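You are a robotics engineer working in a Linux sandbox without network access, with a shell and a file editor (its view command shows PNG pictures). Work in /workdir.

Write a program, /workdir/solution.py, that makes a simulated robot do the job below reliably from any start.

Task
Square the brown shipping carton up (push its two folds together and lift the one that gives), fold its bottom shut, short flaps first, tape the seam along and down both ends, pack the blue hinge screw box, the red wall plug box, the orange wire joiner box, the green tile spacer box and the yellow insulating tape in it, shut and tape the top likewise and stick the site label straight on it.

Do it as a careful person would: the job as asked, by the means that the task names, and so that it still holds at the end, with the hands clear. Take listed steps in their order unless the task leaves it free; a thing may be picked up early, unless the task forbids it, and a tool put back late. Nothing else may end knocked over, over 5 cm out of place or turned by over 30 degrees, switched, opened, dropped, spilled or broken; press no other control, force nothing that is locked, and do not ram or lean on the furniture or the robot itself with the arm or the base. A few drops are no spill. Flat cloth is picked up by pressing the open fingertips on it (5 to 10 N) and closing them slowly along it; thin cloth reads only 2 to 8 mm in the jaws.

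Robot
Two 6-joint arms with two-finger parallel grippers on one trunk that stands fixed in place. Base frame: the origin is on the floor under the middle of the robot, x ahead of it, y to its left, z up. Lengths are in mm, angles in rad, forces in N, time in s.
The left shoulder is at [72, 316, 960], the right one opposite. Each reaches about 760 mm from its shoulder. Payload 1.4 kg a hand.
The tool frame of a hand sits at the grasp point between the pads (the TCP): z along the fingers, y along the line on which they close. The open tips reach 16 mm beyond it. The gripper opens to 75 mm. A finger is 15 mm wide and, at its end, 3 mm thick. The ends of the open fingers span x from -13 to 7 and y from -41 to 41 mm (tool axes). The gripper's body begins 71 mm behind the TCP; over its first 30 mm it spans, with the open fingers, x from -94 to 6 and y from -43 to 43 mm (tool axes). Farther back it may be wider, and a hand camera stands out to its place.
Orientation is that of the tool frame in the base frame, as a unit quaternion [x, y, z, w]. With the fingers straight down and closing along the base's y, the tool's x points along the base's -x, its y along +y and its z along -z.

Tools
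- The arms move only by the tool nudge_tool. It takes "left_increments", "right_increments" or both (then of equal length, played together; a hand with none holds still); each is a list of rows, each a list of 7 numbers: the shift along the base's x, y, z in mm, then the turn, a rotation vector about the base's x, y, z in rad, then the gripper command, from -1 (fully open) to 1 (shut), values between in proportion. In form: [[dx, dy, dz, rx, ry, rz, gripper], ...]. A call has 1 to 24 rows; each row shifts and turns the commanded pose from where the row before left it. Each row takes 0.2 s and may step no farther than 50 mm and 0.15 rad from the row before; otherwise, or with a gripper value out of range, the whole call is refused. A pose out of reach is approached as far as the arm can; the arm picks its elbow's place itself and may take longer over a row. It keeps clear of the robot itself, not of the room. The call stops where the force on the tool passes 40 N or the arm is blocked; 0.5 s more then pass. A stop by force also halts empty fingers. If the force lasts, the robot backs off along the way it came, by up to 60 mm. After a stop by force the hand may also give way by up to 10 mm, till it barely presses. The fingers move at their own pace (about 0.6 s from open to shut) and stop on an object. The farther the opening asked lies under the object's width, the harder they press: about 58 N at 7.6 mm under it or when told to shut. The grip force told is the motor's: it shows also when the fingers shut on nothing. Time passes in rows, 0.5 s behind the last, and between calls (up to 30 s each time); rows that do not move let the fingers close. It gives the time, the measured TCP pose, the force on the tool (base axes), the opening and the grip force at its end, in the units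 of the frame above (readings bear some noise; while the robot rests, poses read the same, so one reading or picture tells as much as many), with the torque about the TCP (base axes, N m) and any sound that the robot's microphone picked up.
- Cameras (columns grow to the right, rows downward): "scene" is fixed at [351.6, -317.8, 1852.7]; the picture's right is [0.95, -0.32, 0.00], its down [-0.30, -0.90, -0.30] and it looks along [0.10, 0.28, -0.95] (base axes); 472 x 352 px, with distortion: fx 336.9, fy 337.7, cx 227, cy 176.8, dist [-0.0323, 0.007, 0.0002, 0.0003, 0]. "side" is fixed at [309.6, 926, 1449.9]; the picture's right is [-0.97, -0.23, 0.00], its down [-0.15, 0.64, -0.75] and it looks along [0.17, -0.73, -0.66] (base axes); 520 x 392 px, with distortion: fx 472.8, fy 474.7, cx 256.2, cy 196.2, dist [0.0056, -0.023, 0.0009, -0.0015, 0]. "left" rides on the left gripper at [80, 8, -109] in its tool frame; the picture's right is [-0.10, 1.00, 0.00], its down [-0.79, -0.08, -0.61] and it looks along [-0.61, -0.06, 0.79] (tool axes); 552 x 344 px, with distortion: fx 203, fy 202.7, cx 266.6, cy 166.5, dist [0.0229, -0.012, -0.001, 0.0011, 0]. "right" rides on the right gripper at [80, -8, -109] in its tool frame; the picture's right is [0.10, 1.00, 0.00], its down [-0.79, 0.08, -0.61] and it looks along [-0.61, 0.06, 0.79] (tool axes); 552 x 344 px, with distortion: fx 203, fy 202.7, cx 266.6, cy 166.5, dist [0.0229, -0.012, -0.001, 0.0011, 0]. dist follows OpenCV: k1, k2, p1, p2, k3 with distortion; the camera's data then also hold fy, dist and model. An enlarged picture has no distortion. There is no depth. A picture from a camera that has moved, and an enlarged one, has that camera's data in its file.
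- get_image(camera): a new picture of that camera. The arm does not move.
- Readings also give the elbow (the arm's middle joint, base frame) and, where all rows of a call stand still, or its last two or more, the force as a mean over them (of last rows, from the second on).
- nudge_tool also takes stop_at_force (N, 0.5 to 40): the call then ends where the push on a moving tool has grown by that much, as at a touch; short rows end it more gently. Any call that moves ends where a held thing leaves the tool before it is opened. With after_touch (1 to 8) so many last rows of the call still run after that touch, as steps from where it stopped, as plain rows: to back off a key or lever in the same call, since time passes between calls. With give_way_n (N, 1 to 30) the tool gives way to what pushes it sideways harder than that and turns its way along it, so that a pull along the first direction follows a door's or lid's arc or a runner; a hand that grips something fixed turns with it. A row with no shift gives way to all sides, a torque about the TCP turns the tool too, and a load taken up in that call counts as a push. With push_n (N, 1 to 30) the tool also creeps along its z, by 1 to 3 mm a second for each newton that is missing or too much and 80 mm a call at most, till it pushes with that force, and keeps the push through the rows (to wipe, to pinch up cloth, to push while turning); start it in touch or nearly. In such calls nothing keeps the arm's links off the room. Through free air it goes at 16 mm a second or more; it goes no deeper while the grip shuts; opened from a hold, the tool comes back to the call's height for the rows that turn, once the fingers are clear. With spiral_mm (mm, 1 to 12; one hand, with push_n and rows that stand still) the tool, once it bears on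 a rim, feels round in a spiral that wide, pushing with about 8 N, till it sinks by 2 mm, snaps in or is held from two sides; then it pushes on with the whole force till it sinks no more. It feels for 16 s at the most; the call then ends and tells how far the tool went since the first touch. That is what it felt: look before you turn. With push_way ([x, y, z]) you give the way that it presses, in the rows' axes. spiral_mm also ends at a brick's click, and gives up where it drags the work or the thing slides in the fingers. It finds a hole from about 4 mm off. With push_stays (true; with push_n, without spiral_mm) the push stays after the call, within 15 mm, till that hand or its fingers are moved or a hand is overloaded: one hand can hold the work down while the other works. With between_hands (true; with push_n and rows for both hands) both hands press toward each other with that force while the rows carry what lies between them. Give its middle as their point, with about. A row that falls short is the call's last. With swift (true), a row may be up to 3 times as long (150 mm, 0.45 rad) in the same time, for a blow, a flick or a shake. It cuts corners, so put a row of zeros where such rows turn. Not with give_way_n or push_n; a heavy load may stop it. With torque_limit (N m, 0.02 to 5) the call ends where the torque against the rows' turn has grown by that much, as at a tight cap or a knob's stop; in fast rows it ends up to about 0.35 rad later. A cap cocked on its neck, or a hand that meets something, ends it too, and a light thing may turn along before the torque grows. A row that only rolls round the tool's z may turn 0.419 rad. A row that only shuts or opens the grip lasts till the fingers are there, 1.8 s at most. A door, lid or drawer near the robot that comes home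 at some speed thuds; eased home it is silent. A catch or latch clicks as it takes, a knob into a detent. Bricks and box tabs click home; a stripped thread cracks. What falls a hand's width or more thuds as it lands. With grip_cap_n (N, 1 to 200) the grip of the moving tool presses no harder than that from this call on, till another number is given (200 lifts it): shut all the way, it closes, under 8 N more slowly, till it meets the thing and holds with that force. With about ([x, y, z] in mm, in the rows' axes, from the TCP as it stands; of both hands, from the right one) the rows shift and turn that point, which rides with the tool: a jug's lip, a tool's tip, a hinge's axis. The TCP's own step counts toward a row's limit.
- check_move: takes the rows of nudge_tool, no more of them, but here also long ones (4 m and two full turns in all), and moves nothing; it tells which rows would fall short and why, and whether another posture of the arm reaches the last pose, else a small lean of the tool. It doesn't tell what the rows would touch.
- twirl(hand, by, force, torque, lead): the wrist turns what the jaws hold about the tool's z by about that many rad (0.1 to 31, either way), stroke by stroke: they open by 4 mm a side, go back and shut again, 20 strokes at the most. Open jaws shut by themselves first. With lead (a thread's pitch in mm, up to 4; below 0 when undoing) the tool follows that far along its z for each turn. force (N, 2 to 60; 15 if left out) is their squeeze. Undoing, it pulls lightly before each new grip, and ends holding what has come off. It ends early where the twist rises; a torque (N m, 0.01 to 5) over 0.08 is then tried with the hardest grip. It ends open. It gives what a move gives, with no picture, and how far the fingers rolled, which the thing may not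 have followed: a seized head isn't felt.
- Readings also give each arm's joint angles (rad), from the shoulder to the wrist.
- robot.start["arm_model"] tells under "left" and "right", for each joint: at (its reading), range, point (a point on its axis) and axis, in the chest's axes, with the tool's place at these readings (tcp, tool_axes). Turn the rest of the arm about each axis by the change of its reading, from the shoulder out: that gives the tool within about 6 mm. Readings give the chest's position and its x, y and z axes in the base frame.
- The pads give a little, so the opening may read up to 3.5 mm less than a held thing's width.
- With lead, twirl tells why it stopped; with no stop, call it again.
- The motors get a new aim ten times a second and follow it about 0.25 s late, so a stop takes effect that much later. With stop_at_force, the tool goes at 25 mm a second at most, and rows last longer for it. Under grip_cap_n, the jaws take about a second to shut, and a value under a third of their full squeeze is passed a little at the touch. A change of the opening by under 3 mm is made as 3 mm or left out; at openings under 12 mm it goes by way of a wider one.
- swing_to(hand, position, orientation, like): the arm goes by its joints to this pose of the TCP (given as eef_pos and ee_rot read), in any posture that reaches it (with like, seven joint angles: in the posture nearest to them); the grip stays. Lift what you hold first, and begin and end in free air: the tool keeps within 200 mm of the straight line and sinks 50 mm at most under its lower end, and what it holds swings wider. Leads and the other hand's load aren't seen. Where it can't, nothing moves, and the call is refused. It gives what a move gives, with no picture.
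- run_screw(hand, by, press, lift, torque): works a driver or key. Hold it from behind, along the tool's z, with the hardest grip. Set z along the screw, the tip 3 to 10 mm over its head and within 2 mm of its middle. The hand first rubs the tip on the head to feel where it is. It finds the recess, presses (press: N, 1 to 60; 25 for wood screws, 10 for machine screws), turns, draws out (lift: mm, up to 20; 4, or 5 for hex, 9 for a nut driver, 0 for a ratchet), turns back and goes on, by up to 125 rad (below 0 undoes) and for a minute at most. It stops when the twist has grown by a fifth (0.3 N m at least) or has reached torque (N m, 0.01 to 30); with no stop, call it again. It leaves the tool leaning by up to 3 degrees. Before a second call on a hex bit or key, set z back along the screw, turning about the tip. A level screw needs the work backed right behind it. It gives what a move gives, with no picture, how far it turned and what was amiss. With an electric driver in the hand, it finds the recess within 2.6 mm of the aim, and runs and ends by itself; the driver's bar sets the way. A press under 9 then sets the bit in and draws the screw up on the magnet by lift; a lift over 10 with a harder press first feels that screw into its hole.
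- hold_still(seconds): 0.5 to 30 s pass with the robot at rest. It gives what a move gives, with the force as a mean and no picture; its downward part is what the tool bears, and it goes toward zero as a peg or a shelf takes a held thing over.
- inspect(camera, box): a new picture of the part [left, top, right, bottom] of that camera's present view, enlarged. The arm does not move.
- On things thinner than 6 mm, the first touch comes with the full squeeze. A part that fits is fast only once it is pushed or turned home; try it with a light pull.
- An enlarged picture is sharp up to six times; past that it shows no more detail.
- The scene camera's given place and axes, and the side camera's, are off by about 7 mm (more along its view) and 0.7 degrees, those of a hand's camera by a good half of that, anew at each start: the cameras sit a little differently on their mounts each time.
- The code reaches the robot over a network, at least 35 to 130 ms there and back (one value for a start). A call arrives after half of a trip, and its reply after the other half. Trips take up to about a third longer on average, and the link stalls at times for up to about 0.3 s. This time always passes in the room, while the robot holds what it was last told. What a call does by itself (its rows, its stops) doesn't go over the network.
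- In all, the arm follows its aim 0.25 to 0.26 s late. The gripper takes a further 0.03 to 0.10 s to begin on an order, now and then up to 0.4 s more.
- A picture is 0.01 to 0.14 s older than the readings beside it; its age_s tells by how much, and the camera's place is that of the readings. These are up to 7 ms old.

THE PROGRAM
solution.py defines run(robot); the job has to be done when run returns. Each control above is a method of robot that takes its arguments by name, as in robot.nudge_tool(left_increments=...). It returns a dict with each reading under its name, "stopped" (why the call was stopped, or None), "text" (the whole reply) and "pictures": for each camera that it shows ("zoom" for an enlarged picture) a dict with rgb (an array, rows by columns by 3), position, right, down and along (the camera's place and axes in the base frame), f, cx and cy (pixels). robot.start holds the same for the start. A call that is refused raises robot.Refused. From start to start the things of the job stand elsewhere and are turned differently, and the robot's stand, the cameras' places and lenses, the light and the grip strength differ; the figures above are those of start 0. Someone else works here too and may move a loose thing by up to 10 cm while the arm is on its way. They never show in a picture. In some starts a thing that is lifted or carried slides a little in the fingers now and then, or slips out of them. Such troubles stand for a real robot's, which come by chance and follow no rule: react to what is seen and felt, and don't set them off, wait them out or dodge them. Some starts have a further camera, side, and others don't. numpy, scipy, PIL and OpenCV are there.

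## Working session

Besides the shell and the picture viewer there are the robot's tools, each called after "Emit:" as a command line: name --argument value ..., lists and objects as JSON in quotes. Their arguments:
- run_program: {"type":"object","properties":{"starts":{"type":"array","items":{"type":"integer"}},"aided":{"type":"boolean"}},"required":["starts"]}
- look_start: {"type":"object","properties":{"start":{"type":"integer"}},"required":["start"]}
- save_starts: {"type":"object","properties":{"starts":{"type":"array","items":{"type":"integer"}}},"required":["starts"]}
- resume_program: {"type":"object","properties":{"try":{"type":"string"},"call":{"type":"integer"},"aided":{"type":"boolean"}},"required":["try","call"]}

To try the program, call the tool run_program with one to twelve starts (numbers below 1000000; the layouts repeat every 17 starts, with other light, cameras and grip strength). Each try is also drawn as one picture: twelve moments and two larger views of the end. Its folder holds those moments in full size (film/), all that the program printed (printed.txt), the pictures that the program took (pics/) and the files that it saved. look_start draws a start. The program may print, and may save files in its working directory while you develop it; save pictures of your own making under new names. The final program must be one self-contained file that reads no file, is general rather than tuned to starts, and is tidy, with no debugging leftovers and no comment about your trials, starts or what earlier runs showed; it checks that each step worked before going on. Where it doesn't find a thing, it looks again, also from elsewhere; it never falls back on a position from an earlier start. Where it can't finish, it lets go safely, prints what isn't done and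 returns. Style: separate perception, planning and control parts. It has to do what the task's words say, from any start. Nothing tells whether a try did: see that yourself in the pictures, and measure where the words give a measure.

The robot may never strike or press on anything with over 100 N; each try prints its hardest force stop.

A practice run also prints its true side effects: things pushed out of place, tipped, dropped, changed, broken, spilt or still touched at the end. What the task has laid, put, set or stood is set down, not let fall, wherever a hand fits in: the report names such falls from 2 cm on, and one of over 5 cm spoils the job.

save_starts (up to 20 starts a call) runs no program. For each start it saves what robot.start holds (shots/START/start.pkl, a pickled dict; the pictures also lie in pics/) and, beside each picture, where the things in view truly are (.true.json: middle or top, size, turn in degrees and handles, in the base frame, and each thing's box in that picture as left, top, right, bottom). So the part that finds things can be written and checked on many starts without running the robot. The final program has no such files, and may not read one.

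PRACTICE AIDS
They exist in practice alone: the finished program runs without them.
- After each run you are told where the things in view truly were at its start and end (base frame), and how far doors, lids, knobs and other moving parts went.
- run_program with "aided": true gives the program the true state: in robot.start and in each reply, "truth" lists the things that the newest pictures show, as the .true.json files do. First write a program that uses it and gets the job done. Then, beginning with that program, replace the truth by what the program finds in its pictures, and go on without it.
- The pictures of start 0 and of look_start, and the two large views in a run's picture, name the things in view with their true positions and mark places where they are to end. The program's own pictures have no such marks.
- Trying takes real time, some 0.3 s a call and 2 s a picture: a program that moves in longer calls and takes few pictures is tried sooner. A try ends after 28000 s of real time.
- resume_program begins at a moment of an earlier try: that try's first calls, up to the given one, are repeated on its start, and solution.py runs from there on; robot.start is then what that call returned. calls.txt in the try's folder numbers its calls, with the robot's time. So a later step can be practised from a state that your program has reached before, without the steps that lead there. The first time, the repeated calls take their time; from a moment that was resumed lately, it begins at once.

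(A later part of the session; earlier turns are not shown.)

```bash
cd /workdir && cat src/q_run.py && cat src/p_steps.py
```

```text
# ======================================================================================
# CONTROL: the job
# ======================================================================================
def for_one(name, act, done, which):
    return Step(name, lambda w: act(w, which), lambda w: done(w, which))


def closing(end):
    """The steps that fold and tape one end of the carton."""
    return [PLACING, for_one("folding the %s's left flap" % end, fold_short_flap, short_flap_folded, 'left'),
            PLACING, for_one("folding the %s's right flap" % end, fold_short_flap, short_flap_folded, 'right'),
            PLACING, Step("folding the %s's long flaps" % end, fold_long_flaps, long_flaps_folded),
            Step('taping the %s' % end, tape_shut, taped)]


STEPS = [Step('finding the things', look_round, things_found),
         Step('sliding the flat carton within reach', slide_flat_carton, flat_carton_placed),
         Step('squaring the carton up', square_up, squared),
         Step('standing it bottom up', stand_up, standing),
         *closing('bottom'),
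         Step('laying it down', swing_over, swung_over),
         Step('standing it upright', stand_up, standing),
         PLACING,
         *(for_one('packing the ' + goods.name, pack, packed, goods) for goods in GOODS),
         *closing('top'),
         Step('sticking the label on', stick_label, labelled)]


def let_go(w):
    """Sets down what the hands still hold and takes them out of the work."""
    def set_goods_down():
        if w.arms.load['left']:
            set_down(w, w.arms.load['left'].goods, clearing(w.room, w.arms.load['left'].goods))

    def set_gun_down():
        if w.arms.load['right']:
            put_gun_back(w)

    for act in (w.recover, set_goods_down, set_gun_down, w.stand_back):
        try:
            act()
        except Trouble as trouble:
            print('While letting go: %s.' % trouble)


def run(robot):
    w = Work(robot)
    for index, step in enumerate(STEPS):
        try:
            w.carry_out(step)
        except Trouble as trouble:
            print('Gave up at %s: %s.' % (step.name, trouble))
            print('Not done: %s.' % '; '.join(dict.fromkeys(step.name for step in STEPS[index:])))
            break
    let_go(w)


# ======================================================================================
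# CONTROL: finding the things
# ======================================================================================
UNKNOWN_ROOM = [Box(Pose((500, 0, 780)), (700, 1400, 90)), Box(Pose((810, 0, 900)), (400, 1400, 400))]
WELL_SEEN = 3.5  # misfit in mm up to which a sighting is trusted


def find_flat_carton(views):
    carton, score = fit_carton(views, guess_flat_carton(Chart(views, (170, -450), (750, 400), TABLE_Z + 13)), spread=10)
    require(score > 0.6, 'the flat carton is not to be found')
    return carton


def look_round(w):
    """Surveys the table from above, then from both hands, and calibrates the arms and cameras on what they share."""
    arms, eyes, room = w.arms, w.eyes, w.room
    arms.grip(dict.fromkeys(HANDS, 75))
    for hand in HANDS:
        w.travel(hand, PARKED, UNKNOWN_ROOM)
    survey = eyes.survey()
    marks, pictures, mounts, shots = Marks(survey, find_flat_carton(survey)), {}, {}, {}
    for hand in HANDS:
        pictures[hand] = []
        for q in CALIBRATION_JOINTS:
            w.travel(hand, vec(*q), UNKNOWN_ROOM)
            pictures[hand].append((eyes.picture(hand), arms.joints(hand)))
        w.travel(hand, PARKED, UNKNOWN_ROOM)
        mounts[hand] = find_mount(hand, [view for view, _ in pictures[hand]])
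        shots[hand] = [shot for shot in itertools.starmap(marks.shot, pictures[hand]) if shot]
        require(shots[hand], 'the %s hand camera shows nothing to calibrate on' % hand)
    eyes.scene, arms.model, _ = calibrate(eyes.scene, mounts, shots)
    survey = [view.seen_from(eyes.scene) for view in survey]
    close = {hand: [view.seen_from(arms.model[hand].tool(q) * arms.model[hand].mount) for view, q in pictures[hand]] for hand in HANDS}

    def anywhere(finder, hand, low, high, z=TABLE_Z):
        found = finder(Chart(survey, low, high, z))
        for view in close[hand]:
            if found.misfit > WELL_SEEN:
                found = best_of([found, finder(Chart([view], low, high, z))])
        return found.pose if found.misfit < 3 * WELL_SEEN else None

    room.carton, w.carton_seen_at = find_flat_carton(survey), arms.moves
    room.board = find_board(Chart(survey, (400, -600), (1100, 500), TABLE_Z, step=2.5)).pose
    room.gun = anywhere(find_gun, 'right', (150, -700), (800, -50))
    room.feeder = anywhere(find_label, 'right', (150, -750), (750, -200), LABEL_Z)
    sightings = {goods: anywhere(functools.partial(find_goods, goods=goods), 'left', (150, 0), (850, 650)) for goods in GOODS}
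    room.goods = {goods: pose for goods, pose in sightings.items() if pose}


def things_found(w):
    return w.room.carton and w.room.gun and w.room.feeder


# ======================================================================================
# CONTROL: squaring the carton up and turning it
# ======================================================================================
def slide_flat_carton(w):
    arms, carton = w.arms, w.carton()
    target = flat_site(w.room, w.arms.model)
    arms.grip(dict.fromkeys(HANDS, 0))
    for hand in HANDS:
        w.travel(hand, on_flat_carton(carton, hand, 25))
    w.expect(target)
    arms.move({hand: on_flat_carton(carton, hand, 0, -7 * Z).touch_first() for hand in HANDS}, step=10)
    drag = {hand: target.ground.R.T @ unit(on_flat_carton(target, hand, 0).p - on_flat_carton(carton, hand, 0).p) for hand in HANDS}
    arms.move({hand: on_flat_carton(target, hand, 0, 3.5 * drag[hand] - 7 * Z) for hand in HANDS}, step=10)
    arms.move({hand: [on_flat_carton(target, hand, 0, -3 * Z), on_flat_carton(target, hand, 30)] for hand in HANDS}, step=12)
    w.suppose(target)


def flat_carton_placed(w):
    return w.carton().shear != FLAT or flat_site(w.room, w.arms.model) == w.room.carton


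def pin_lower_layer(w, carton):
    """Slips the left fingertips in between the two layers of flaps and presses the lower one on the table."""
    arms, ground = w.arms, carton.ground.inv()
    for rise in (5.0, 6.5, 3.8, 8.0):
        arms.go('left', [wedge(carton, -148, 12), wedge(carton, -148, 0, -2.5 * Z)], step=5)
        table = (ground * arms.tip('left'))[2]
        entry = wedge(carton, -148, table + rise)
        arms.go('left', entry)
        arms.settle('left', entry, 0.7)
        arms.shift('left', 26 * carton.ground.R[:, 0], step=4)
        x = (ground * arms.tip('left'))[0]
        arms.go('left', wedge(carton, x, table + CARD, vec(1, 0, -8)), step=5)
        x, _, z = ground * arms.tip('left')
        if x > -131 and 0 < z - table < 7:
            return
        arms.go('left', [wedge(carton, x, z + 1), wedge(carton, -150, z + 1)], step=10)
    raise Trouble('the fingertips do not get in between the layers of the flat carton')


def square_up(w):
    """Holds the lower layer, pushes the right fold toward the left one and lifts it, well past square, so that it stays."""
    arms, carton = w.arms, w.carton()
    start = carton.shear - FLAT
    arms.grip(dict.fromkeys(HANDS, 0))
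    w.expect(*(carton.but(shear=shear) for shear in (0, -25, -50)))
    if start < 10:
        w.travel('right', at_right_fold(carton, -220, 35))
        w.travel('left', wedge(carton, -150, 25))
        arms.go('right', at_right_fold(carton, -220, 13, -6 * Z), step=6)
        pin_lower_layer(w, carton)
        arms.go('right', [at_right_fold(carton, y, z) for y, z in ((-220, 40), (-301, 40), (-301, 10))])
        arms.go('right', [at_right_fold(carton, -300, 0, -Z), at_right_fold(carton, -290, 1, 3 * Y)], step=5)
    else:
        w.travel('left', wedge(carton, -118, 22))
        arms.go('left', wedge(carton, -118, CARD, vec(1, 0, -8)), step=6)
        w.travel('right', raising_wall(carton, start).moved(-25 * Y))
    angles = [angle for angle in (8, 15, 25, 40, 55, 70, 90, 105, 120, 130, 140) if angle > start]
    arms.go('right', [raising_wall(carton, angle, vec(0, 2, 1) if angle < 100 else Y) for angle in angles], step=12)
    arms.wait(4)
    arms.go('right', [raising_wall(carton, angle) for angle in (125, 110, 90, 75)], step=15)
    arms.move({'right': raising_wall(carton, 75).moved(vec(0, -40, 30)), 'left': [wedge(carton, -122, 14), wedge(carton, -150, 45)]})
    w.suppose(carton.but(shear=0))


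def squared(w):
    return not w.carton().lying or abs(w.carton().shear) < 15


def stand_up(w):
    """Lifts the lying carton by its topmost flap, so that it comes to stand with its open end up."""
    arms, carton = w.arms, w.carton()
    K, standing = carton.pose, carton.but(x=SITE[0], y=SITE[1], yaw=0, lying=False)
    arms.grip({'left': 44})
    w.travel('left', before_top_flap(K))
    w.expect(standing)
    arms.go('left', astride_top_flap(K), step=15)
    arms.grip({'left': 18}, cap=25)
    arms.opening['left'] = 0
    arms.go('left', [on_top_flap(K, 25)] * 4, step=5)
    require(1 < arms.width('left') < 12, 'the topmost flap is not between the fingers')
    arms.go('left', tipping_up(carton), step=14, turn=4.5)
    w.suppose(standing)
    arms.grip({'left': 30})
    arms.go('left', arms.goal['left'].backed(60).turned(rot(Y, -8), arms.goal['left'].p))


def standing(w):
    return not w.carton().lying


def carry_by_short_flaps(w, carton, target):
    arms, away = w.arms, vec(-15, 0, 48)
    arms.grip(dict.fromkeys(HANDS, 40))
    for hand in HANDS:
        w.travel(hand, on_standing_flap(carton, hand).moved(away))
    arms.move({hand: on_standing_flap(carton, hand) for hand in HANDS}, step=15)
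    arms.grip(dict.fromkeys(HANDS, 0), cap=25, rows=4)
    require(min(map(arms.width, HANDS)) > 0.8, 'a short flap is not between the fingers')
    arms.move({hand: [on_standing_flap(at, hand).moved(up * Z) for at, up in ((carton, 8), (target, 8), (target, 0))] for hand in HANDS},
              step=8, turn=3.5)
    arms.grip(dict.fromkeys(HANDS, 30))
    arms.move({hand: on_standing_flap(target, hand).moved(away) for hand in HANDS})


def take_by_end_walls(w, K, x, z, press):
    w.arms.grip(dict.fromkeys(HANDS, 0))
    for hand in HANDS:
        w.travel(hand, on_end_wall(K, hand, x, z, gap=30))
    w.arms.move({hand: [on_end_wall(K, hand, x, z, gap=3), on_end_wall(K, hand, x, z, press=press)] for hand in HANDS}, step=11)


def pliable(carton):
    """Whether the carton is an open tube, which can still be set square."""
    return carton.lower == UP and max(carton.upper) < 15


def put_on_site(w):
    """Moves the standing carton to where both hands reach all of it, and sets it square."""
    carton = w.carton()
    target = carton.but(x=SITE[0], y=SITE[1], yaw=0, shear=0 if pliable(carton) else carton.shear)
    w.expect(target)
    if pliable(carton):
        carry_by_short_flaps(w, carton, target)
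    else:
        K, z = target.pose, 38 if carton.lower == FOLDED else 15
        take_by_end_walls(w, carton.pose, 0, z, 6)
        w.arms.move({hand: [on_end_wall(K, hand, 0, z, press=6), on_end_wall(K, hand, 0, z, gap=30)] for hand in HANDS}, step=8)
    w.suppose(target)


def on_site(w):
    carton = w.carton()
    far, askew = (15, 4) if max(carton.upper) < 15 else (25, 6)
    return norm(SITE - carton[:2]) < far and abs(carton.yaw) < askew and (abs(carton.shear) < 3 or not pliable(carton))


PLACING = Step('setting the carton in place', put_on_site, on_site)


def swing_over(w):
    """Lifts the carton by two points near one side, so that it swings over, and lays it down with its open end near."""
    carton = w.carton()
    K, x, z = carton.pose, -58, -11
    lying = Carton(min(485, w.room.board.p[0] - 120) if w.room.board else 485, SITE[1], 0, True, -carton.shear, UP, FOLDED)
    take_by_end_walls(w, K, x, z, 5)
    w.expect(lying)
    start, end = K * vec(x, 0, z), vec(lying.x + z, lying.y, TABLE_Z + FLANK - x)
    top = TABLE_Z + math.hypot(FLANK - x, carton.depth + z) + 12
    way = (((start[0] + 10, start[1], (start[2] + top) / 2, carton.yaw), 0.6), ((start[0] + 40, start[1], top, carton.yaw), 0.6),
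           ((end[0] - 25, end[1], top, 0), 0.6), ((*end, 0), -0.5))
    for place, lift in way:
        w.arms.move({hand: on_end_wall(level_pose(*place), hand, 0, 0, press=5, lift=lift) for hand in HANDS}, step=10)
    w.arms.move({hand: on_end_wall(level_pose(*end, 0), hand, 0, 0, gap=35) for hand in HANDS}, step=12)
    w.suppose(lying)


def swung_over(w):
    return w.carton().lower == FOLDED


# ======================================================================================
# CONTROL: folding the flaps
# ======================================================================================
SHORT_FLAP_REST, LONG_FLAP_REST = 58, 52  # where the flaps spring back to


def fold_short_flap(w, hand):
    """Folds a short flap past level, so that it springs back only part of the way."""
    arms, carton, other = w.arms, w.carton(), OTHER[hand]
    K, flap = carton.pose, END_FLAP[hand]
    start = max(0, carton.upper[flap])
    arms.grip(dict.fromkeys(HANDS, 0))
    w.travel(hand, on_short_flap(K, hand, start, 25))
    w.travel(other, stopping(K, other, 25))
    w.expect(carton.with_flaps({flap: SHORT_FLAP_REST}), carton.with_flaps({flap: 30}))
    way = [folding_short_flap(K, hand, angle) for angle in (start, 6, 13, 25, 35, 45, 58, 70, 85, 100, 112) if angle >= start]
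    arms.move({h: [poses[h] for poses in way] for h in HANDS}, step=10)
    arms.move({hand: [on_short_flap(K, hand, angle, gap) for angle, gap in ((100, 8), (85, 8), (70, 10), (55, 25))],
               other: stopping(K, other, 25)}, step=20)
    w.suppose(w.guesses[0])


def short_flap_folded(w, hand):
    return w.carton().upper[END_FLAP[hand]] > 48


def fold_long_flaps(w):
    """The right hand keeps the short flaps down while the left one folds the far flap on to them; then the near flap."""
    arms, carton = w.arms, w.carton()
    K, shut = carton.pose, carton.but(upper=(LONG_FLAP_REST, LONG_FLAP_REST, 84, 84))
    start = max(0, carton.upper[FAR])
    if start < 40:
        arms.grip({'left': 34, 'right': 0})
        w.travel('right', bridging(K, 55))
        w.travel('left', on_far_flap_end(K, start).moved(50 * K.R[:, 1]))
        w.expect(shut, shut.with_flaps({NEAR: 0}), shut.with_flaps({NEAR: 0, FAR: 25}))
        arms.move({'right': bridging(K, 2, 6), 'left': on_far_flap_end(K, start)}, step=14)
        arms.grip({'left': 0}, cap=25, rows=5)
        require(arms.width('left') > 0.8, 'the far flap is not between the fingers')
        arms.go('left', [on_far_flap_end(K, angle, True) for angle in (3, 10, 18, 26, 34, 38) if angle > start], step=12, turn=4.5)
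        arms.go('right', [bridging(K, 50).moved(-10 * Y), bridging(K, 60).moved(-110 * Y)])
        arms.go('left', [on_far_flap_end(K, angle, True) for angle in (48, 58, 66)], step=12, turn=4.5)
        w.suppose(shut.with_flaps({NEAR: carton.upper[NEAR], FAR: 66}))
< truncated lines 317-335 >
...ar_flap(K, 90), on_far_flap(K, 70, 8), on_far_flap(K, 50, 25)]}, step=15)
    w.suppose(shut)


def long_flaps_folded(w):
    return min(w.carton().upper[:2]) > 40


# ======================================================================================
# CONTROL: taping
# ======================================================================================
def note_gun_held(w):
    """Measures how the gun sits in the hand now."""
    held = w.eyes.held_gun()
    w.arms.load['right'], w.room.gun = Load(held, placed(GUN_BALLS, held), held * GUN_MASS_CENTRE, GUN_WEIGHT), None
    return held


def sight_gun(w):
    """Hovers over the gun and looks at it, till it is where it was expected."""
    w.arms.grip({'right': 75})
    for _ in range(4):
        if not w.room.gun:
            w.stand_back(PARKED)
            found = find_gun(Chart(w.eyes.survey(), (150, -700), (800, 250), TABLE_Z))
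            require(found.misfit < 3 * WELL_SEEN, 'the tape gun is not to be found')
            w.room.gun = found.pose
        aimed = w.room.gun
        w.travel('right', gun_grip(aimed).moved(120 * Z))
        found = find_gun(w.eyes.chart('right', aimed * vec(60, 0, 0), 260))
        w.room.gun = found.pose if found.misfit < 2 * WELL_SEEN else None
        if w.room.gun and norm(w.room.gun.p - aimed.p) < 20 and w.room.gun.angle_to(aimed) < 10:
            return w.room.gun
    raise Trouble('the tape gun is not to be made out from the hand')


def grip_gun(w, gun, force):
    arms, grip = w.arms, gun_grip(gun)
    arms.grip({'right': opening_for_gun(w.room, gun)})
    arms.go('right', grip.moved(38 * Z), step=20)
    arms.settle('right', grip.moved(38 * Z))
    arms.shift('right', -38 * Z, step=10)
    require(arms.read('right').p[2] < grip.p[2] + 10, "the fingers do not get down round the tape gun's handle")
    arms.settle('right', grip, 2.0)
    arms.grip({'right': 0}, cap=force, rows=4)
    require(16 < arms.width('right') < 27, "the tape gun's handle is not between the fingers")


def take_gun(w):
    """Takes the gun lightly by the end of its handle and lifts it till it hangs; then grips it hard."""
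    gun = sight_gun(w)
    w.gun_home = w.gun_home or gun_place(w.room, gun)
    grip_gun(w, gun, 9)
    w.arms.go('right', hoisting_gun(gun), step=12, turn=3.5)
    w.arms.grip({'right': 0}, cap=200, rows=3)
    note_gun_held(w)


def gun_in_hand(w):
    return w.arms.load['right'] is not None and 16 < w.arms.width('right') < 27


def roll(w, K, *stations, step=12.0, **slant):
    """Takes the gun's roller through stations (y, z, lean, force)."""
    w.arms.go('right', [rolling(K, w.arms.load['right'].pose, *station, **slant) for station in stations], step=step)


def tape_right_half(w, shift):
    """The left hand presses the flaps shut while the gun runs along the seam to the right and down that end."""
    arms, carton, held = w.arms, w.carton(), note_gun_held(w)
    K, shut, down = carton.pose.moved(shift), carton.but(upper=FOLDED), -6.5 * Z
    arms.grip({'left': PALM_OPENING})
    w.travel('left', palm(K, 38, 85, -45, 85))
    w.expect(shut)
    arms.go('left', [palm(K, 38, 85, -45, height, -press * Z) for height, press in ((50, 3), (25, 7), (0, 15))], step=12)
    w.suppose(shut)
    w.travel('right', rolling(K, held, 28, TOP + 35, 50))
    roll(w, K, (28, TOP + 12, 50), (28, TOP + 12, 50, down))
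    roll(w, K, (-110, TOP + 12, 55, down))
    roll(w, K, (-110, TOP + 20, 58), (-END - 20, TOP + 12, 62), (-END - 18, TOP - 20, 65))
    roll(w, K, (-END - 12, TOP - 20, 65), (-END - 12, TOP - 20, 65, 6 * Y))
    roll(w, K, (-END - 12, TOP - 55, 65, 6 * Y), step=8)
    roll(w, K, (-END - 16, TOP - 55, 65), (-END - 70, TOP - 40, 45), (-END - 90, TOP + 70, 30), step=25)
    arms.go('left', [palm(K, 38, 85, -45, 0, -4 * Z), palm(K, 38, 85, -45, 60)], step=20)
    w.travel('right', GUN_REST)


def tape_left_half(w, shift):
    """The left hand anchors the carton while the gun runs up the left end and on along the seam."""
    arms, K, held, down = w.arms, w.carton().pose.moved(shift), note_gun_held(w), -7 * Z
    require(w.room.carton.upper == FOLDED, 'the tape does not hold the flaps down')
    arms.grip({'left': PALM_OPENING})
    w.travel('left', palm(K, -66, 0, -25, 30))
    arms.go('left', palm(K, -66, 0, -25, 0, -20 * Z).touch_first(), step=12)
    skew = left_end_skew(w.space('right', []), K, held)
    w.travel('right', rolling(K, held, END + 35, TOP - 46, 3, azimuth=5, skew=skew))
    arms.go('left', palm(K, -66, 0, -25, 0, vec(0, 3.5, -20)))
    roll(w, K, (END + 12, TOP - 48, 3), (END + 12, TOP - 48, 3, -6.5 * Y), azimuth=5, skew=skew)
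    roll(w, K, (END + 12, TOP - 16, 3, -6.5 * Y), step=8, azimuth=5, skew=skew)
    roll(w, K, (END + 20, TOP - 16, 8), (END + 18, TOP + 22, 18), azimuth=8, skew=skew)
    roll(w, K, (112, TOP + 22, 25), azimuth=8)
    roll(w, K, (112, TOP + 12, 25), (112, TOP + 12, 25, down), azimuth=8)
    roll(w, K, (15, TOP + 12, 25, down), azimuth=8)
    roll(w, K, (15, TOP + 45, 25), (-190, TOP + 60, 25), step=25)
    arms.go('left', [palm(K, -66, 0, -25, 0, -3 * Z), palm(K, -66, 0, -25, 40)], step=20)
    w.travel('right', GUN_REST)


def put_gun_back(w):
    """Stands the gun on its toe, loosens the grip and lets it swing back till it lies; if it lies already, draws it home."""
    arms, home = w.arms, w.gun_home
    if arms.load['right']:
        held = note_gun_held(w)
        w.travel('right', lowering_gun(home, held, 68, 60))
        arms.load['right'], w.room.gun = None, home
        arms.go('right', lowering_gun(home, held, 68), step=10)
        arms.grip({'right': 0}, cap=9, rows=3)
        arms.go('right', [lowering_gun(home, held, angle, borne=1.8 if angle else 0) for angle in (60, 52, 44, 36, 28, 20, 12, 5, 0)],
                step=14, turn=5)
    else:
        gun, w.room.gun = w.room.gun, home
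        grip_gun(w, gun, 200)
        arms.go('right', [gun_grip(at).moved(up * Z).pushing(2 * Z, at.p) for at, up in ((gun, 4), (home, 4), (home, 0))], step=8, turn=2.5)
    arms.grip({'right': opening_for_gun(w.room, home)})
    arms.shift('right', 90 * Z)


def gun_put_back(w):
    return not w.arms.load['right'] and norm(sight_gun(w) * HUB - w.gun_home * HUB) < 30 and w.room.gun.angle_to(w.gun_home) < 12


def tape_shut(w):
    """Takes the gun, runs it over each half of the seam that lacks tape, and puts it back."""
    shift = wobble(w.attempt, 5)
    w.carry_out(PLACING)
    w.carry_out(Step('taking the tape gun', take_gun, gun_in_hand))
    try:
        for hand in w.untaped:
            (tape_left_half if hand == 'left' else tape_right_half)(w, shift)
    except Trouble:
        w.recover()
        raise
    finally:
        w.carry_out(Step('putting the tape gun back', put_gun_back, gun_put_back))


def taped(w):
    """Whether all of the seam and both ends show tape; notes the halves that do not."""
    carton = w.carton()

    def shown(hand):
        K, (seam, leg) = carton.pose, tape_cells(carton.pose, hand)
        return all(shows_tape(w.see(hand, np.vstack([cells + x * K.R[:, 0] for x in (-42, 0, 42)]), normal), K, cells)
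                   for cells, normal in ((seam, Z), (leg, SIDE[hand] * K.R[:, 1])))

    w.untaped = [hand for hand in ('right', 'left') if carton.upper != FOLDED or not shown(hand)]
    return not w.untaped


# ======================================================================================
# CONTROL: packing
# ======================================================================================
def note_goods(w, chart, misfit=WELL_SEEN):
    """Notes those of the things yet to be packed that the chart shows on the table, and gives them."""
    sightings = {goods: find_goods(chart, goods) for goods in GOODS if goods not in w.room.packed}
    seen = {goods: found.pose for goods, found in sightings.items() if found.misfit < misfit and not w.room.carton.covers(found.pose.p)}
    w.room.goods.update(seen)
    return seen


def search_goods(w, goods):
    """Looks for a thing with the scene camera, then from the left hand over its side of the table; True if it is found."""
    w.room.goods.pop(goods, None)
    w.stand_back(PARKED)
    area = (150, -350), (850, 680), TABLE_Z
    views = itertools.chain([w.eyes.survey()], ([w.look('left', lattice(160, 160) + (x, y, TABLE_Z + 45), enlarged=False)]
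                                                for x, y in ((400, 400), (420, 240), (600, 420), (600, 220), (280, 420))))
    return any(goods in note_goods(w, Chart(pictures, *area), 2 * WELL_SEEN) for pictures in views)


def approach_goods(w, goods):
    """Brings the open hand over a thing and looks at it from there, till it is where it was expected; gives the plan."""
    w.arms.grip({'left': 75})
    for _ in range(4):
        require(goods in w.room.goods or search_goods(w, goods), 'the %s is not to be found' % goods.name)
        aimed, plan = w.room.goods[goods], plan_packing(w.arms.model['left'], w.room, goods)
        w.travel('left', plan.pick.backed(HOVER))
        pose, misfit = find_goods(w.eyes.chart('left', aimed.p, 220), goods)
        if pose and norm(pose.p - aimed.p) < 10 and (goods.round or abs(wrap(pose.yaw - aimed.yaw, 180)) < 10):
            return plan._replace(pick=plan.pick.moved((pose.p - aimed.p) * (misfit < WELL_SEEN)))
        if misfit < 2 * WELL_SEEN:
            w.room.goods[goods] = pose
        else:
            del w.room.goods[goods]
    raise Trouble('the %s is not to be made out from the hand' % goods.name)


def pick_up(w, goods, plan):
    arms, (_, width, height) = w.arms, goods.size
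    arms.go('left', plan.pick.backed(35), step=15)
    arms.go_on('left', [plan.pick], step=12)
    require(norm(arms.read('left').p - plan.pick.p) < 10, 'the fingers do not get round the %s' % goods.name)
    arms.grip({'left': 0}, cap=14, rows=5)
    require(height - 6 < arms.width('left') < width + 7, 'the %s is not between the fingers' % goods.name)
    held = plan.grip.inv()
    arms.load['left'] = Load(held, placed(goods_balls(goods), held), held.p, 1.0, goods)
    del w.room.goods[goods]
    arms.go('left', [plan.pick.moved(8 * Z), plan.pick.backed(50).moved(8 * Z)], step=15)


def set_down(w, goods, places):
    arms, room = w.arms, w.room
    opened = Space(arms.model['left'], hand_balls(goods.size[1] + SPARE), room.boxes())
    pose, _, place = setting_down(opened, goods, arms.load['left'].pose.inv(), places)
    inside = room.carton.covers(place.p)
    way = w.space('left').way_up(pose.moved(2 * Z), 190 if inside else 70)
    w.travel('left', way[-1])
    arms.go('left', way[:4:-1], step=16)
    arms.go_on('left', way[4::-1], step=12)
    if arms.read('left').p[2] > pose.p[2] + 15:
        arms.go('left', way[3:], step=20)
        raise Trouble('the %s does not go down into its place' % goods.name)
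    arms.load['left'] = None
    if inside:
        room.packed[goods] = room.carton.pose.inv() * place
    else:
        room.goods[goods] = place
    arms.grip({'left': arms.width('left') + SPARE + 2}, rows=2)
    arms.go('left', way[1:], step=20, loose=True)


def pack(w, goods):
    carton = w.carton()
    if w.arms.load['left']:
        return set_down(w, goods, [(carton.pose * slot).moved(wobble(w.attempt, 6)) for slot in slots(goods)])
    plan = approach_goods(w, goods)
    pick_up(w, goods, plan)
    set_down(w, goods, plan.places)


def packed(w, goods):
    """Whether the thing shows inside the carton or, having been left there, nowhere else."""
    room = w.room
    if w.arms.load['left'] or goods in room.goods:
        return False
    carton, left_at = w.carton(), room.packed.pop(goods, None)
    spots = left_at * (corners((30, 20, 0)) + goods.size[2] / 2 * Z) if left_at else corners((110, 170, 0))
    if shows_goods(w.see('left', carton.pose * spots), carton, goods) or left_at and not search_goods(w, goods):
        room.packed[goods] = left_at or slots(goods)[0]
    return goods in room.packed


# ======================================================================================
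# CONTROL: the label
# ======================================================================================
def sight_label(w):
    """Looks at the label on its feeder from the hand; if it is not there, at that whole side of the table."""
    for _ in range(3):
        aimed = w.room.feeder
        view = w.look('right', aimed * lattice(170, 130), enlarged=False)
        found = find_label(Chart([view], aimed.p[:2] - 200, aimed.p[:2] + 200, LABEL_Z, step=1.0))
        if found.misfit < WELL_SEEN:
            w.room.feeder = found.pose
            return found.pose
        w.stand_back(PARKED)
        found = find_label(Chart(w.eyes.survey(), (150, -750), (750, -200), LABEL_Z))
        w.room.feeder = found.pose if found.misfit < 2 * WELL_SEEN else aimed
    raise Trouble('the label is not on its feeder')


def stick_label(w):
    """Peels the label off by its free end, lays it on the carton and presses it on."""
    arms, place = w.arms, label_place(w.carton().pose)
    feeder = sight_label(w)
    pitch, azimuth = label_approach(w.space('right', w.room.boxes(without=('feeder', 'carton'))), feeder, place)
    arms.grip({'left': 0, 'right': 30})
    before = on_label_end(feeder, LABEL_GRIP, 0, azimuth, pitch, 35)
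    w.travel('right', before)
    arms.settle('right', before)
    arms.shift('right', 35 * before.R[:, 2], step=10)
    arms.grip({'right': 0}, cap=20, rows=4)
    arms.go('right', on_label_end(feeder, LABEL_GRIP, 110, azimuth, pitch), step=8)
    arms.load['right'] = Load(Pose(), vec(0, 0, 50, 65)[None], TIP, 0.0)
    over = on_label_end(place, LABEL_GRIP + 15, 90, azimuth, pitch)
    w.travel('right', over)
    arms.settle('right', over)
    offset = arms.goal['right'].p - over.p
    arms.load['right'] = None
    arms.go('right', [on_label_end(place, LABEL_GRIP + x, z, azimuth, pitch).moved(offset) for x, z in ((15, 55), (7, 38), (2, 20), (0, 9))], step=8)

    def dab(*spots):
        arms.go('left', [on_label(place, x, y, z, press) for x, y in spots for z, press in ((20, 0), (2, 6), (2, 6), (20, 0))], step=15)

    w.travel('left', on_label(place, 45, 0, 40))
    dab((45, 0), (25, 0))
    arms.go('left', [on_label(place, 5, 0, 20), on_label(place, 5, 0, 2, 10)], step=15)
    arms.grip({'right': 14}, rows=3)
    arms.go('right', [on_label_end(place, x, z, azimuth, pitch) for x, z in ((-55, 14), (-100, 14), (-120, 40))], step=6, loose=True)
    arms.go('left', on_label(place, 5, 0, 20))
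    dab((-12, 0), (-30, 0), (-48, 0))
    arms.go('left', on_label(place, -48, 0, 60))


def labelled(w):
    carton = w.carton()
    top = carton.pose * (lattice(2 * FLANK, 2 * END) + TOP * Z)
    found = find_label(Chart([w.see('left', top)], top.min(0)[:2] - 10, top.max(0)[:2] + 10, top[0, 2], step=1.0))
    if found.misfit > 2 * WELL_SEEN:
        return False
    require(abs(wrap(found.pose.yaw - label_place(carton.pose).yaw, 180)) < 10, 'the label is stuck on askew')
    return True
```

```bash
cd /workdir && cat src/m_arms.py src/n_work.py src/c_things.py
```

```text
# ======================================================================================
# CONTROL: moving the arms
# ======================================================================================
# What a hand carries: the thing's pose, balls round it and its centre of mass, all in the tool frame, and its weight.
Load = collections.namedtuple('Load', 'pose balls centre weight goods', defaults=[None])
ROWS_PER_CALL = 24


class Arms:
    """Turns paths of true tool poses into calls of nudge_tool, and the robot's readings into true poses."""

    def __init__(self, robot):
        self.robot, self.reply, self.moves = robot, robot.start, 0
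        self.model = {hand: Arm(hand) for hand in HANDS}
        self.load = dict.fromkeys(HANDS)
        self.sent = {hand: self.reported(hand) for hand in HANDS}  # the aim that the robot has
        self.goal = {hand: self.read(hand) for hand in HANDS}      # the true pose that this aim is meant to give
        self.opening = {hand: self.width(hand) for hand in HANDS}

    def reported(self, hand):
        return Pose(self.reply[hand + '_eef_pos'], Rotation.from_quat(self.reply[hand + '_ee_rot']).as_matrix())

    def joints(self, hand):
        return np.delete(np.array(self.reply[hand + '_joint angles'], float), 2)

    def read(self, hand):
        return self.model[hand].tool(self.joints(hand))

    def tip(self, hand):
        return self.read(hand) * TIP

    def width(self, hand):
        return self.reply[hand + '_grip_width']

    def outline(self, hand):
        fingers = hand_balls(round(self.width(hand)))
        return np.vstack([fingers, self.load[hand].balls]) if self.load[hand] else fingers

    def balls(self, hand):
        return self.model[hand].balls(self.joints(hand), self.outline(hand))

    def aim_for(self, hand, pose):
        load = self.load[hand]
        return self.model[hand].command(pose.pushing(load.weight * Z, pose * load.centre) if load else pose)

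    def increments(self, aims):
        """The arguments of nudge_tool that lead through one aim per row."""
        def row(hand, a, b):
            grip = max(-1, 1 - 2 * self.opening[hand] / 75)
            return [round(float(v), 5) for v in (*(b.p - a.p), *log_rot(b.R @ a.R.T), grip)]

        return {hand + '_increments': [row(hand, a, b) for a, b in zip([self.sent[hand]] + path, path)] for hand, path in aims.items()}

    def within_reach(self, aims):
        """The rows up to the first that the robot would not let an arm reach."""
        short = re.findall(r'fall short: row (\d+)', self.robot.check_move(**self.increments(aims))['text'])
        count = min(map(int, short), default=ROWS_PER_CALL + 1) - 1
        return {hand: path[:count] or [self.sent[hand]] for hand, path in aims.items()}, bool(short)

    def play(self, aims, loose=False, **options):
        """Sends one aim per row for each hand. With `loose`, the fingers may lose touch with what is between them."""
        part, cut_short = self.within_reach({hand: path[:ROWS_PER_CALL] for hand, path in aims.items()})
        if cut_short and max(norm(part[hand][-1].p - aims[hand][-1].p) for hand in aims) > 25:
            self.goal.update({hand: self.read(hand) for hand in aims})
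            raise Trouble('a move is out of reach')
        self.reply = self.robot.nudge_tool(**self.increments(part), **options)
        self.moves += 1
        stopped, row = self.reply['stopped'], re.search(r'in row (\d+)', self.reply['text'])
        self.sent.update({hand: self.reported(hand) if stopped else part[hand][-1] for hand in aims})
        if stopped and loose and row and 'left the tool' in stopped:
            self.play(self.in_rows({hand: path[int(row.group(1)):] or path[-1:] for hand, path in aims.items()}, 30, 7), loose, **options)
        elif stopped:
            self.goal.update({hand: self.read(hand) for hand in aims})
            raise Trouble('the move was stopped: ' + stopped)
        elif not cut_short and max(map(len, aims.values())) > ROWS_PER_CALL:
            self.play({hand: path[ROWS_PER_CALL:] for hand, path in aims.items()}, loose, **options)

    def in_rows(self, aims, step, turn):
        """Straight lines through the aims, cut into rows; the hands reach their aims together."""
        rows, at = {hand: [] for hand in aims}, {hand: self.sent[hand] for hand in aims}
        for leg in range(max(len(path) for path in aims.values())):
            to = {hand: path[min(leg, len(path) - 1)] for hand, path in aims.items()}
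            n = max(1, math.ceil(max(max(norm(to[h].p - at[h].p) / step, at[h].angle_to(to[h]) / turn) for h in aims)))
            for hand in aims:
                rows[hand] += [at[hand].blend(to[hand], (i + 1) / n) for i in range(n)]
            at = to
        return rows

    def move(self, goals, step=30.0, turn=7.0, **options):
        """Takes each hand in `goals` to its pose, or through its list of poses, by `step` mm and `turn` degrees a row."""
        goals = {hand: path if isinstance(path, list) else [path] for hand, path in goals.items()}
        self.goal.update({hand: path[-1] for hand, path in goals.items()})
        aims = {hand: [self.aim_for(hand, pose) for pose in path] for hand, path in goals.items()}
        self.play(self.in_rows(aims, step, turn), **options)

    def go(self, hand, goal, **options):
        self.move({hand: goal}, **options)

    def shift(self, hand, by, **options):
        self.go(hand, self.goal[hand].moved(by), **options)

    def settle(self, hand, pose, within=1.0):
        """Takes up what the joints' friction leaves between the hand and a pose in free air that it has been sent to."""
        for _ in range(3):
            miss = pose.p - self.read(hand).p
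            if norm(miss) > within:
                require(norm(self.goal[hand].p + miss - pose.p) < 20, 'something is in the way of the %s hand' % hand)
                self.shift(hand, miss)

    def go_on(self, hand, path, **options):
        """Goes on through the poses, aiming off by as much as the hand has trailed its goal so far."""
        miss = self.goal[hand].p - self.read(hand).p
        self.go(hand, [pose.moved(np.clip(miss, -7, 7)) for pose in path], **options)

    def wait(self, seconds):
        self.reply = self.robot.hold_still(seconds=seconds)

    def grip(self, openings, cap=None, rows=1):
        """Opens or shuts the fingers to these openings in mm; `cap` limits their squeeze from now on."""
        if cap or any(self.opening[hand] != opening for hand, opening in openings.items()):
            self.opening.update(openings)
            self.play({hand: [self.sent[hand]] * rows for hand in openings}, loose=True, **({'grip_cap_n': cap} if cap else {}))


# ======================================================================================
# CONTROL: what all steps share
# ======================================================================================
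Step = collections.namedtuple('Step', 'name act done')


class Work:
    """The robot at its table: its arms, its eyes, and what it knows of the things."""

    def __init__(self, robot):
        self.arms, self.room = Arms(robot), Room()
        self.eyes = Eyes(robot, self.arms)
        self.guesses, self.carton_seen_at = [], None
        self.gun_home, self.untaped, self.attempt = None, (), 0

    def space(self, hand, boxes=None):
        boxes = self.room.boxes() if boxes is None else boxes
        return Space(self.arms.model[hand], self.arms.outline(hand), boxes, self.arms.balls(OTHER[hand]))

    def travel(self, hand, goal, boxes=None):
        """Takes a hand to a pose, or its arm to joint angles, round all that is in the way."""
        start, end = self.arms.joints(hand), self.arms.model[hand].joints(goal) if isinstance(goal, Pose) else goal
        require(joint_margin(end) > -0.05, 'the %s hand does not reach there' % hand)
        if np.abs(end - start).max() > 0.03 or isinstance(goal, Pose):
            self.arms.go(hand, self.space(hand, boxes).poses(start, end), step=48, turn=8.4)

    def look(self, hand, points, normal=Z, enlarged=True):
        """Takes a hand to where it sees points on a face well, and gives a picture of them."""
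        self.travel(hand, self.space(hand).viewpoint(self.eyes.lenses[hand], points + 3 * normal, normal, self.arms.moves))
        return self.eyes.picture(hand, np.vstack([points + 15, points - 15]) if enlarged else None)

    def see(self, hand, points, normal=Z):
        """An enlarged picture of points on a face: by the scene camera if it has them in plain sight, else by the hand."""
        eye = self.eyes.scene.p
        if unit(eye - points[0]) @ normal > 0.6 and in_sight(eye, points + 3 * normal, self.room.boxes(), self.eyes.hidden()).all():
            return self.eyes.picture('scene', np.vstack([points + 15, points - 15]))
        return self.look(hand, points, normal)

    def stand_back(self, posture=READY):
        """Takes the hands out of the work, the higher one first; the hand with the tape gun has its own place."""
        for hand in sorted(HANDS, key=lambda hand: -self.arms.read(hand).p[2]):
            self.travel(hand, self.arms.model[hand].joints(GUN_REST) if hand == 'right' and self.arms.load[hand] else posture)

    def expect(self, *cartons):
        """Notes the states that the carton may be in next; the first is the one aimed at."""
        self.guesses = list(dict.fromkeys((*cartons, self.room.carton)))

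    def suppose(self, carton):
        """Plans from now on round the carton in that state."""
        self.room.carton = carton

    def carton(self, stand_back=True):
        """The carton as it is now; looked at anew if the arms have moved since."""
        if self.carton_seen_at != self.arms.moves:
            if stand_back:
                self.stand_back()
            self.room.carton = self.eyes.carton(self.guesses or [self.room.carton])
            self.guesses, self.carton_seen_at = [], self.arms.moves
        return self.room.carton

    def recover(self):
        """Forgets what has slipped from the fingers, lets go of what is not carried, and stands back."""
        arms = self.arms
        arms.move({hand: arms.read(hand) for hand in HANDS}, loose=True)
        arms.load = {hand: load if arms.width(hand) > 10 else None for hand, load in arms.load.items()}
        arms.grip({hand: min(75, arms.width(hand) + 15) for hand in HANDS if not arms.load[hand] and arms.width(hand) > 1})
        for hand in sorted(HANDS, key=lambda hand: -arms.read(hand).p[2]):
            if self.space(hand).clearance(arms.joints(hand)) < 12:
                arms.go(hand, self.space(hand).way_out(arms.read(hand)), step=15, loose=True)
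        self.stand_back()

    def carry_out(self, step, tries=4):
        """Does a step unless it is done, checks it, and tries again where it did not work."""
        complaint = None
        for attempt in range(tries + 1):
            try:
                if complaint:
                    self.recover()
                if step.done(self):
                    return
                if attempt < tries:
                    complaint, self.attempt = None, attempt
                    step.act(self)
            except Trouble as trouble:
                complaint = str(trouble)
        raise Trouble(complaint or '%s did not work' % step.name)


# ======================================================================================
# MODELS: the things of the job
# ======================================================================================
TABLE_Z = 740.0
TABLE = Box(Pose((600, 0, TABLE_Z - 50)), (900, 2000, 100))

CARD = 3.5                            # thickness of the carton's board
INNER_L, INNER_W = 120.0, 85.0        # from the carton's middle to the inside of its walls
LONG_HINGE, SHORT_HINGE = 51.0, 47.0  # from the carton's middle to the flap creases
FLAP, TAPE = 86.0, 48.0               # their widths
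HALF_L, HALF_W = INNER_L + CARD / 2, INNER_W + CARD / 2
TOP, END, FLANK = LONG_HINGE + CARD / 2, INNER_L + CARD, INNER_W + CARD
NEAR, FAR, LEFT, RIGHT = range(4)     # the walls and their flaps
INWARD = (X, -X, -Y, Y)
UP, FOLDED = (0, 0, 0, 0), (90, 90, 90, 90)
FLAT = -88.0                          # shear of the carton that is not yet squared up


class Carton(collections.namedtuple('Carton', 'x y yaw lying shear upper lower')):
    """The carton, resting at x, y. Its frame has x across the seam, y along it and z toward the upper flaps.

    The upper flaps are those that are worked on. Lying, the carton rests on its near wall and has them
    toward the robot. Shear is the slant of the short walls.
    """

    def but(self, **changes):
        return self._replace(**changes)

    def with_flaps(self, angles):
        return self.but(upper=tuple(angles.get(flap, angle) for flap, angle in enumerate(self.upper)))

    @property
    def depth(self):
        """From the middle down to the lower end."""
        return TOP if self.lower == FOLDED else LONG_HINGE + FLAP - 1

    @property
    def ground(self):
        return level_pose(self.x, self.y, TABLE_Z, self.yaw)

    @property
    def pose(self):
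        if self.lying:
            return self.ground * Pose((0, INNER_W * sin(self.shear), CARD + INNER_W * cos(self.shear)), rot(Y, -90))
        return self.ground.moved(self.depth * Z)

    def covers(self, point):
        """Whether a point is in the standing carton, or straight over or under it."""
        return bool(np.all(np.abs(self.ground.inv() * point)[:2] < (FLANK, END)))

    def boxes(self):
        pose, across, boxes = self.pose, rot(Z, self.shear) @ X, []
        walls = ((-INNER_W * across, -X, INNER_L, LONG_HINGE), (INNER_W * across, X, INNER_L, LONG_HINGE),
                 (INNER_L * Y, np.cross(Z, across), INNER_W, SHORT_HINGE), (-INNER_L * Y, np.cross(across, Z), INNER_W, SHORT_HINGE))
        for (middle, out, span, hinge), upper, lower in zip(walls, self.upper, self.lower):
            wall = pose * Pose(middle + out * CARD / 2, np.column_stack([out, np.cross(Z, out), Z]))
            boxes.append(Box(wall, (CARD, 2 * (span + CARD * cos(self.shear)), 2 * hinge)))
            for up, angle in ((1, upper), (-1, lower)):
                boxes.append(Box(wall * Pose(up * hinge * Z, rot(Y, -up * angle)) * Pose(up * FLAP / 2 * Z), (CARD, 2 * span - 5, FLAP)))
        return boxes

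    def tape(self):
        """Thin boxes for the tape that keeps a shut end shut."""
        parts = [((0, 0, TOP), (TAPE, 2 * END, 2))] + [((0, s * END, TOP - 30), (TAPE, 2, 60)) for s in (-1, 1)]
        shut = [up for up, flaps in ((1, self.upper), (-1, self.lower)) if flaps == FOLDED]
        return [Box(self.pose * Pose(vec(1, 1, up) * middle), size) for up in shut for middle, size in parts]


Goods = collections.namedtuple('Goods', 'name size colour round')  # a colour is (hue from, hue to, least saturation)
GOODS = (Goods('blue hinge screw box', (90, 52, 38), (105, 125, 100), False),
         Goods('red wall plug box', (95, 55, 40), (-10, 4, 100), False),
         Goods('orange wire joiner box', (75, 48, 36), (5, 16, 135), False),
         Goods('green tile spacer box', (85, 54, 34), (50, 95, 60), False),
         Goods('yellow insulating tape', (56, 56, 19), (18, 36, 135), True))

# The tape gun's frame sits in the middle of its handle: x toward the roller, z along the roll's axis.
GUN_Z, GUN_WEIGHT, GUN_RED = 769.0, 3.9, (-8, 7, 100)
HANDLE, HUB, HUB_RADIUS = (130, 22, 24), vec(123, 25.5, 26), 36.0
ROLLER, GUN_MASS_CENTRE, GUN_TOE = vec(231, -34, 0), vec(111, 14, 0), vec(241, -1, -29)
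GUN_BALLS = np.vstack([beads((-60, 0, 0), (60, 0, 0), 13, 12), beads(ROLLER - 20 * Z, ROLLER + 20 * Z, 12, 10),
                       beads((211, -26, -27), (66, 0, -27), 6, 12)] +
                      [np.column_stack([ring((*HUB[:2], z), 43)[::2], np.full(16, 14)]) for z in (-14, 14)])

# The label's frame has x along it, away from the free end that overhangs the feeder.
LABEL, LABEL_Z = (114, 76, 0.2), 815.0


class Room:
    """Where the things were last seen; packed goods in the carton's frame. What is in a hand or not yet found is left out."""

    def __init__(self):
        self.carton = self.gun = self.feeder = self.board = None
        self.goods, self.packed = {}, {}

    def boxes(self, without=()):
        boxes = [Box(pose, goods.size) for goods, pose in self.goods.items() if goods not in without]
        if self.carton and 'carton' not in without:
            boxes += self.carton.boxes() + [Box(self.carton.pose * pose, goods.size) for goods, pose in self.packed.items()]
        if self.gun and 'gun' not in without:
            boxes += [Box(self.gun, HANDLE), Box(self.gun * Pose((152, -14, 0)), (182, 66, 58))]
            boxes += [Box(self.gun * level_pose(*HUB[:2], 0, yaw), (110, 44, 58)) for yaw in (0, 45, 90, 135)]
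        if self.feeder and 'feeder' not in without:
            boxes.append(Box(self.feeder * Pose((28, 0, -39)), (120, 118, 75)))
        if self.board:
            boxes.append(Box(self.board * Pose(R=rot(Y, 30)) * Pose((10, 0, 150)), (20, 440, 300)))
        return boxes
```

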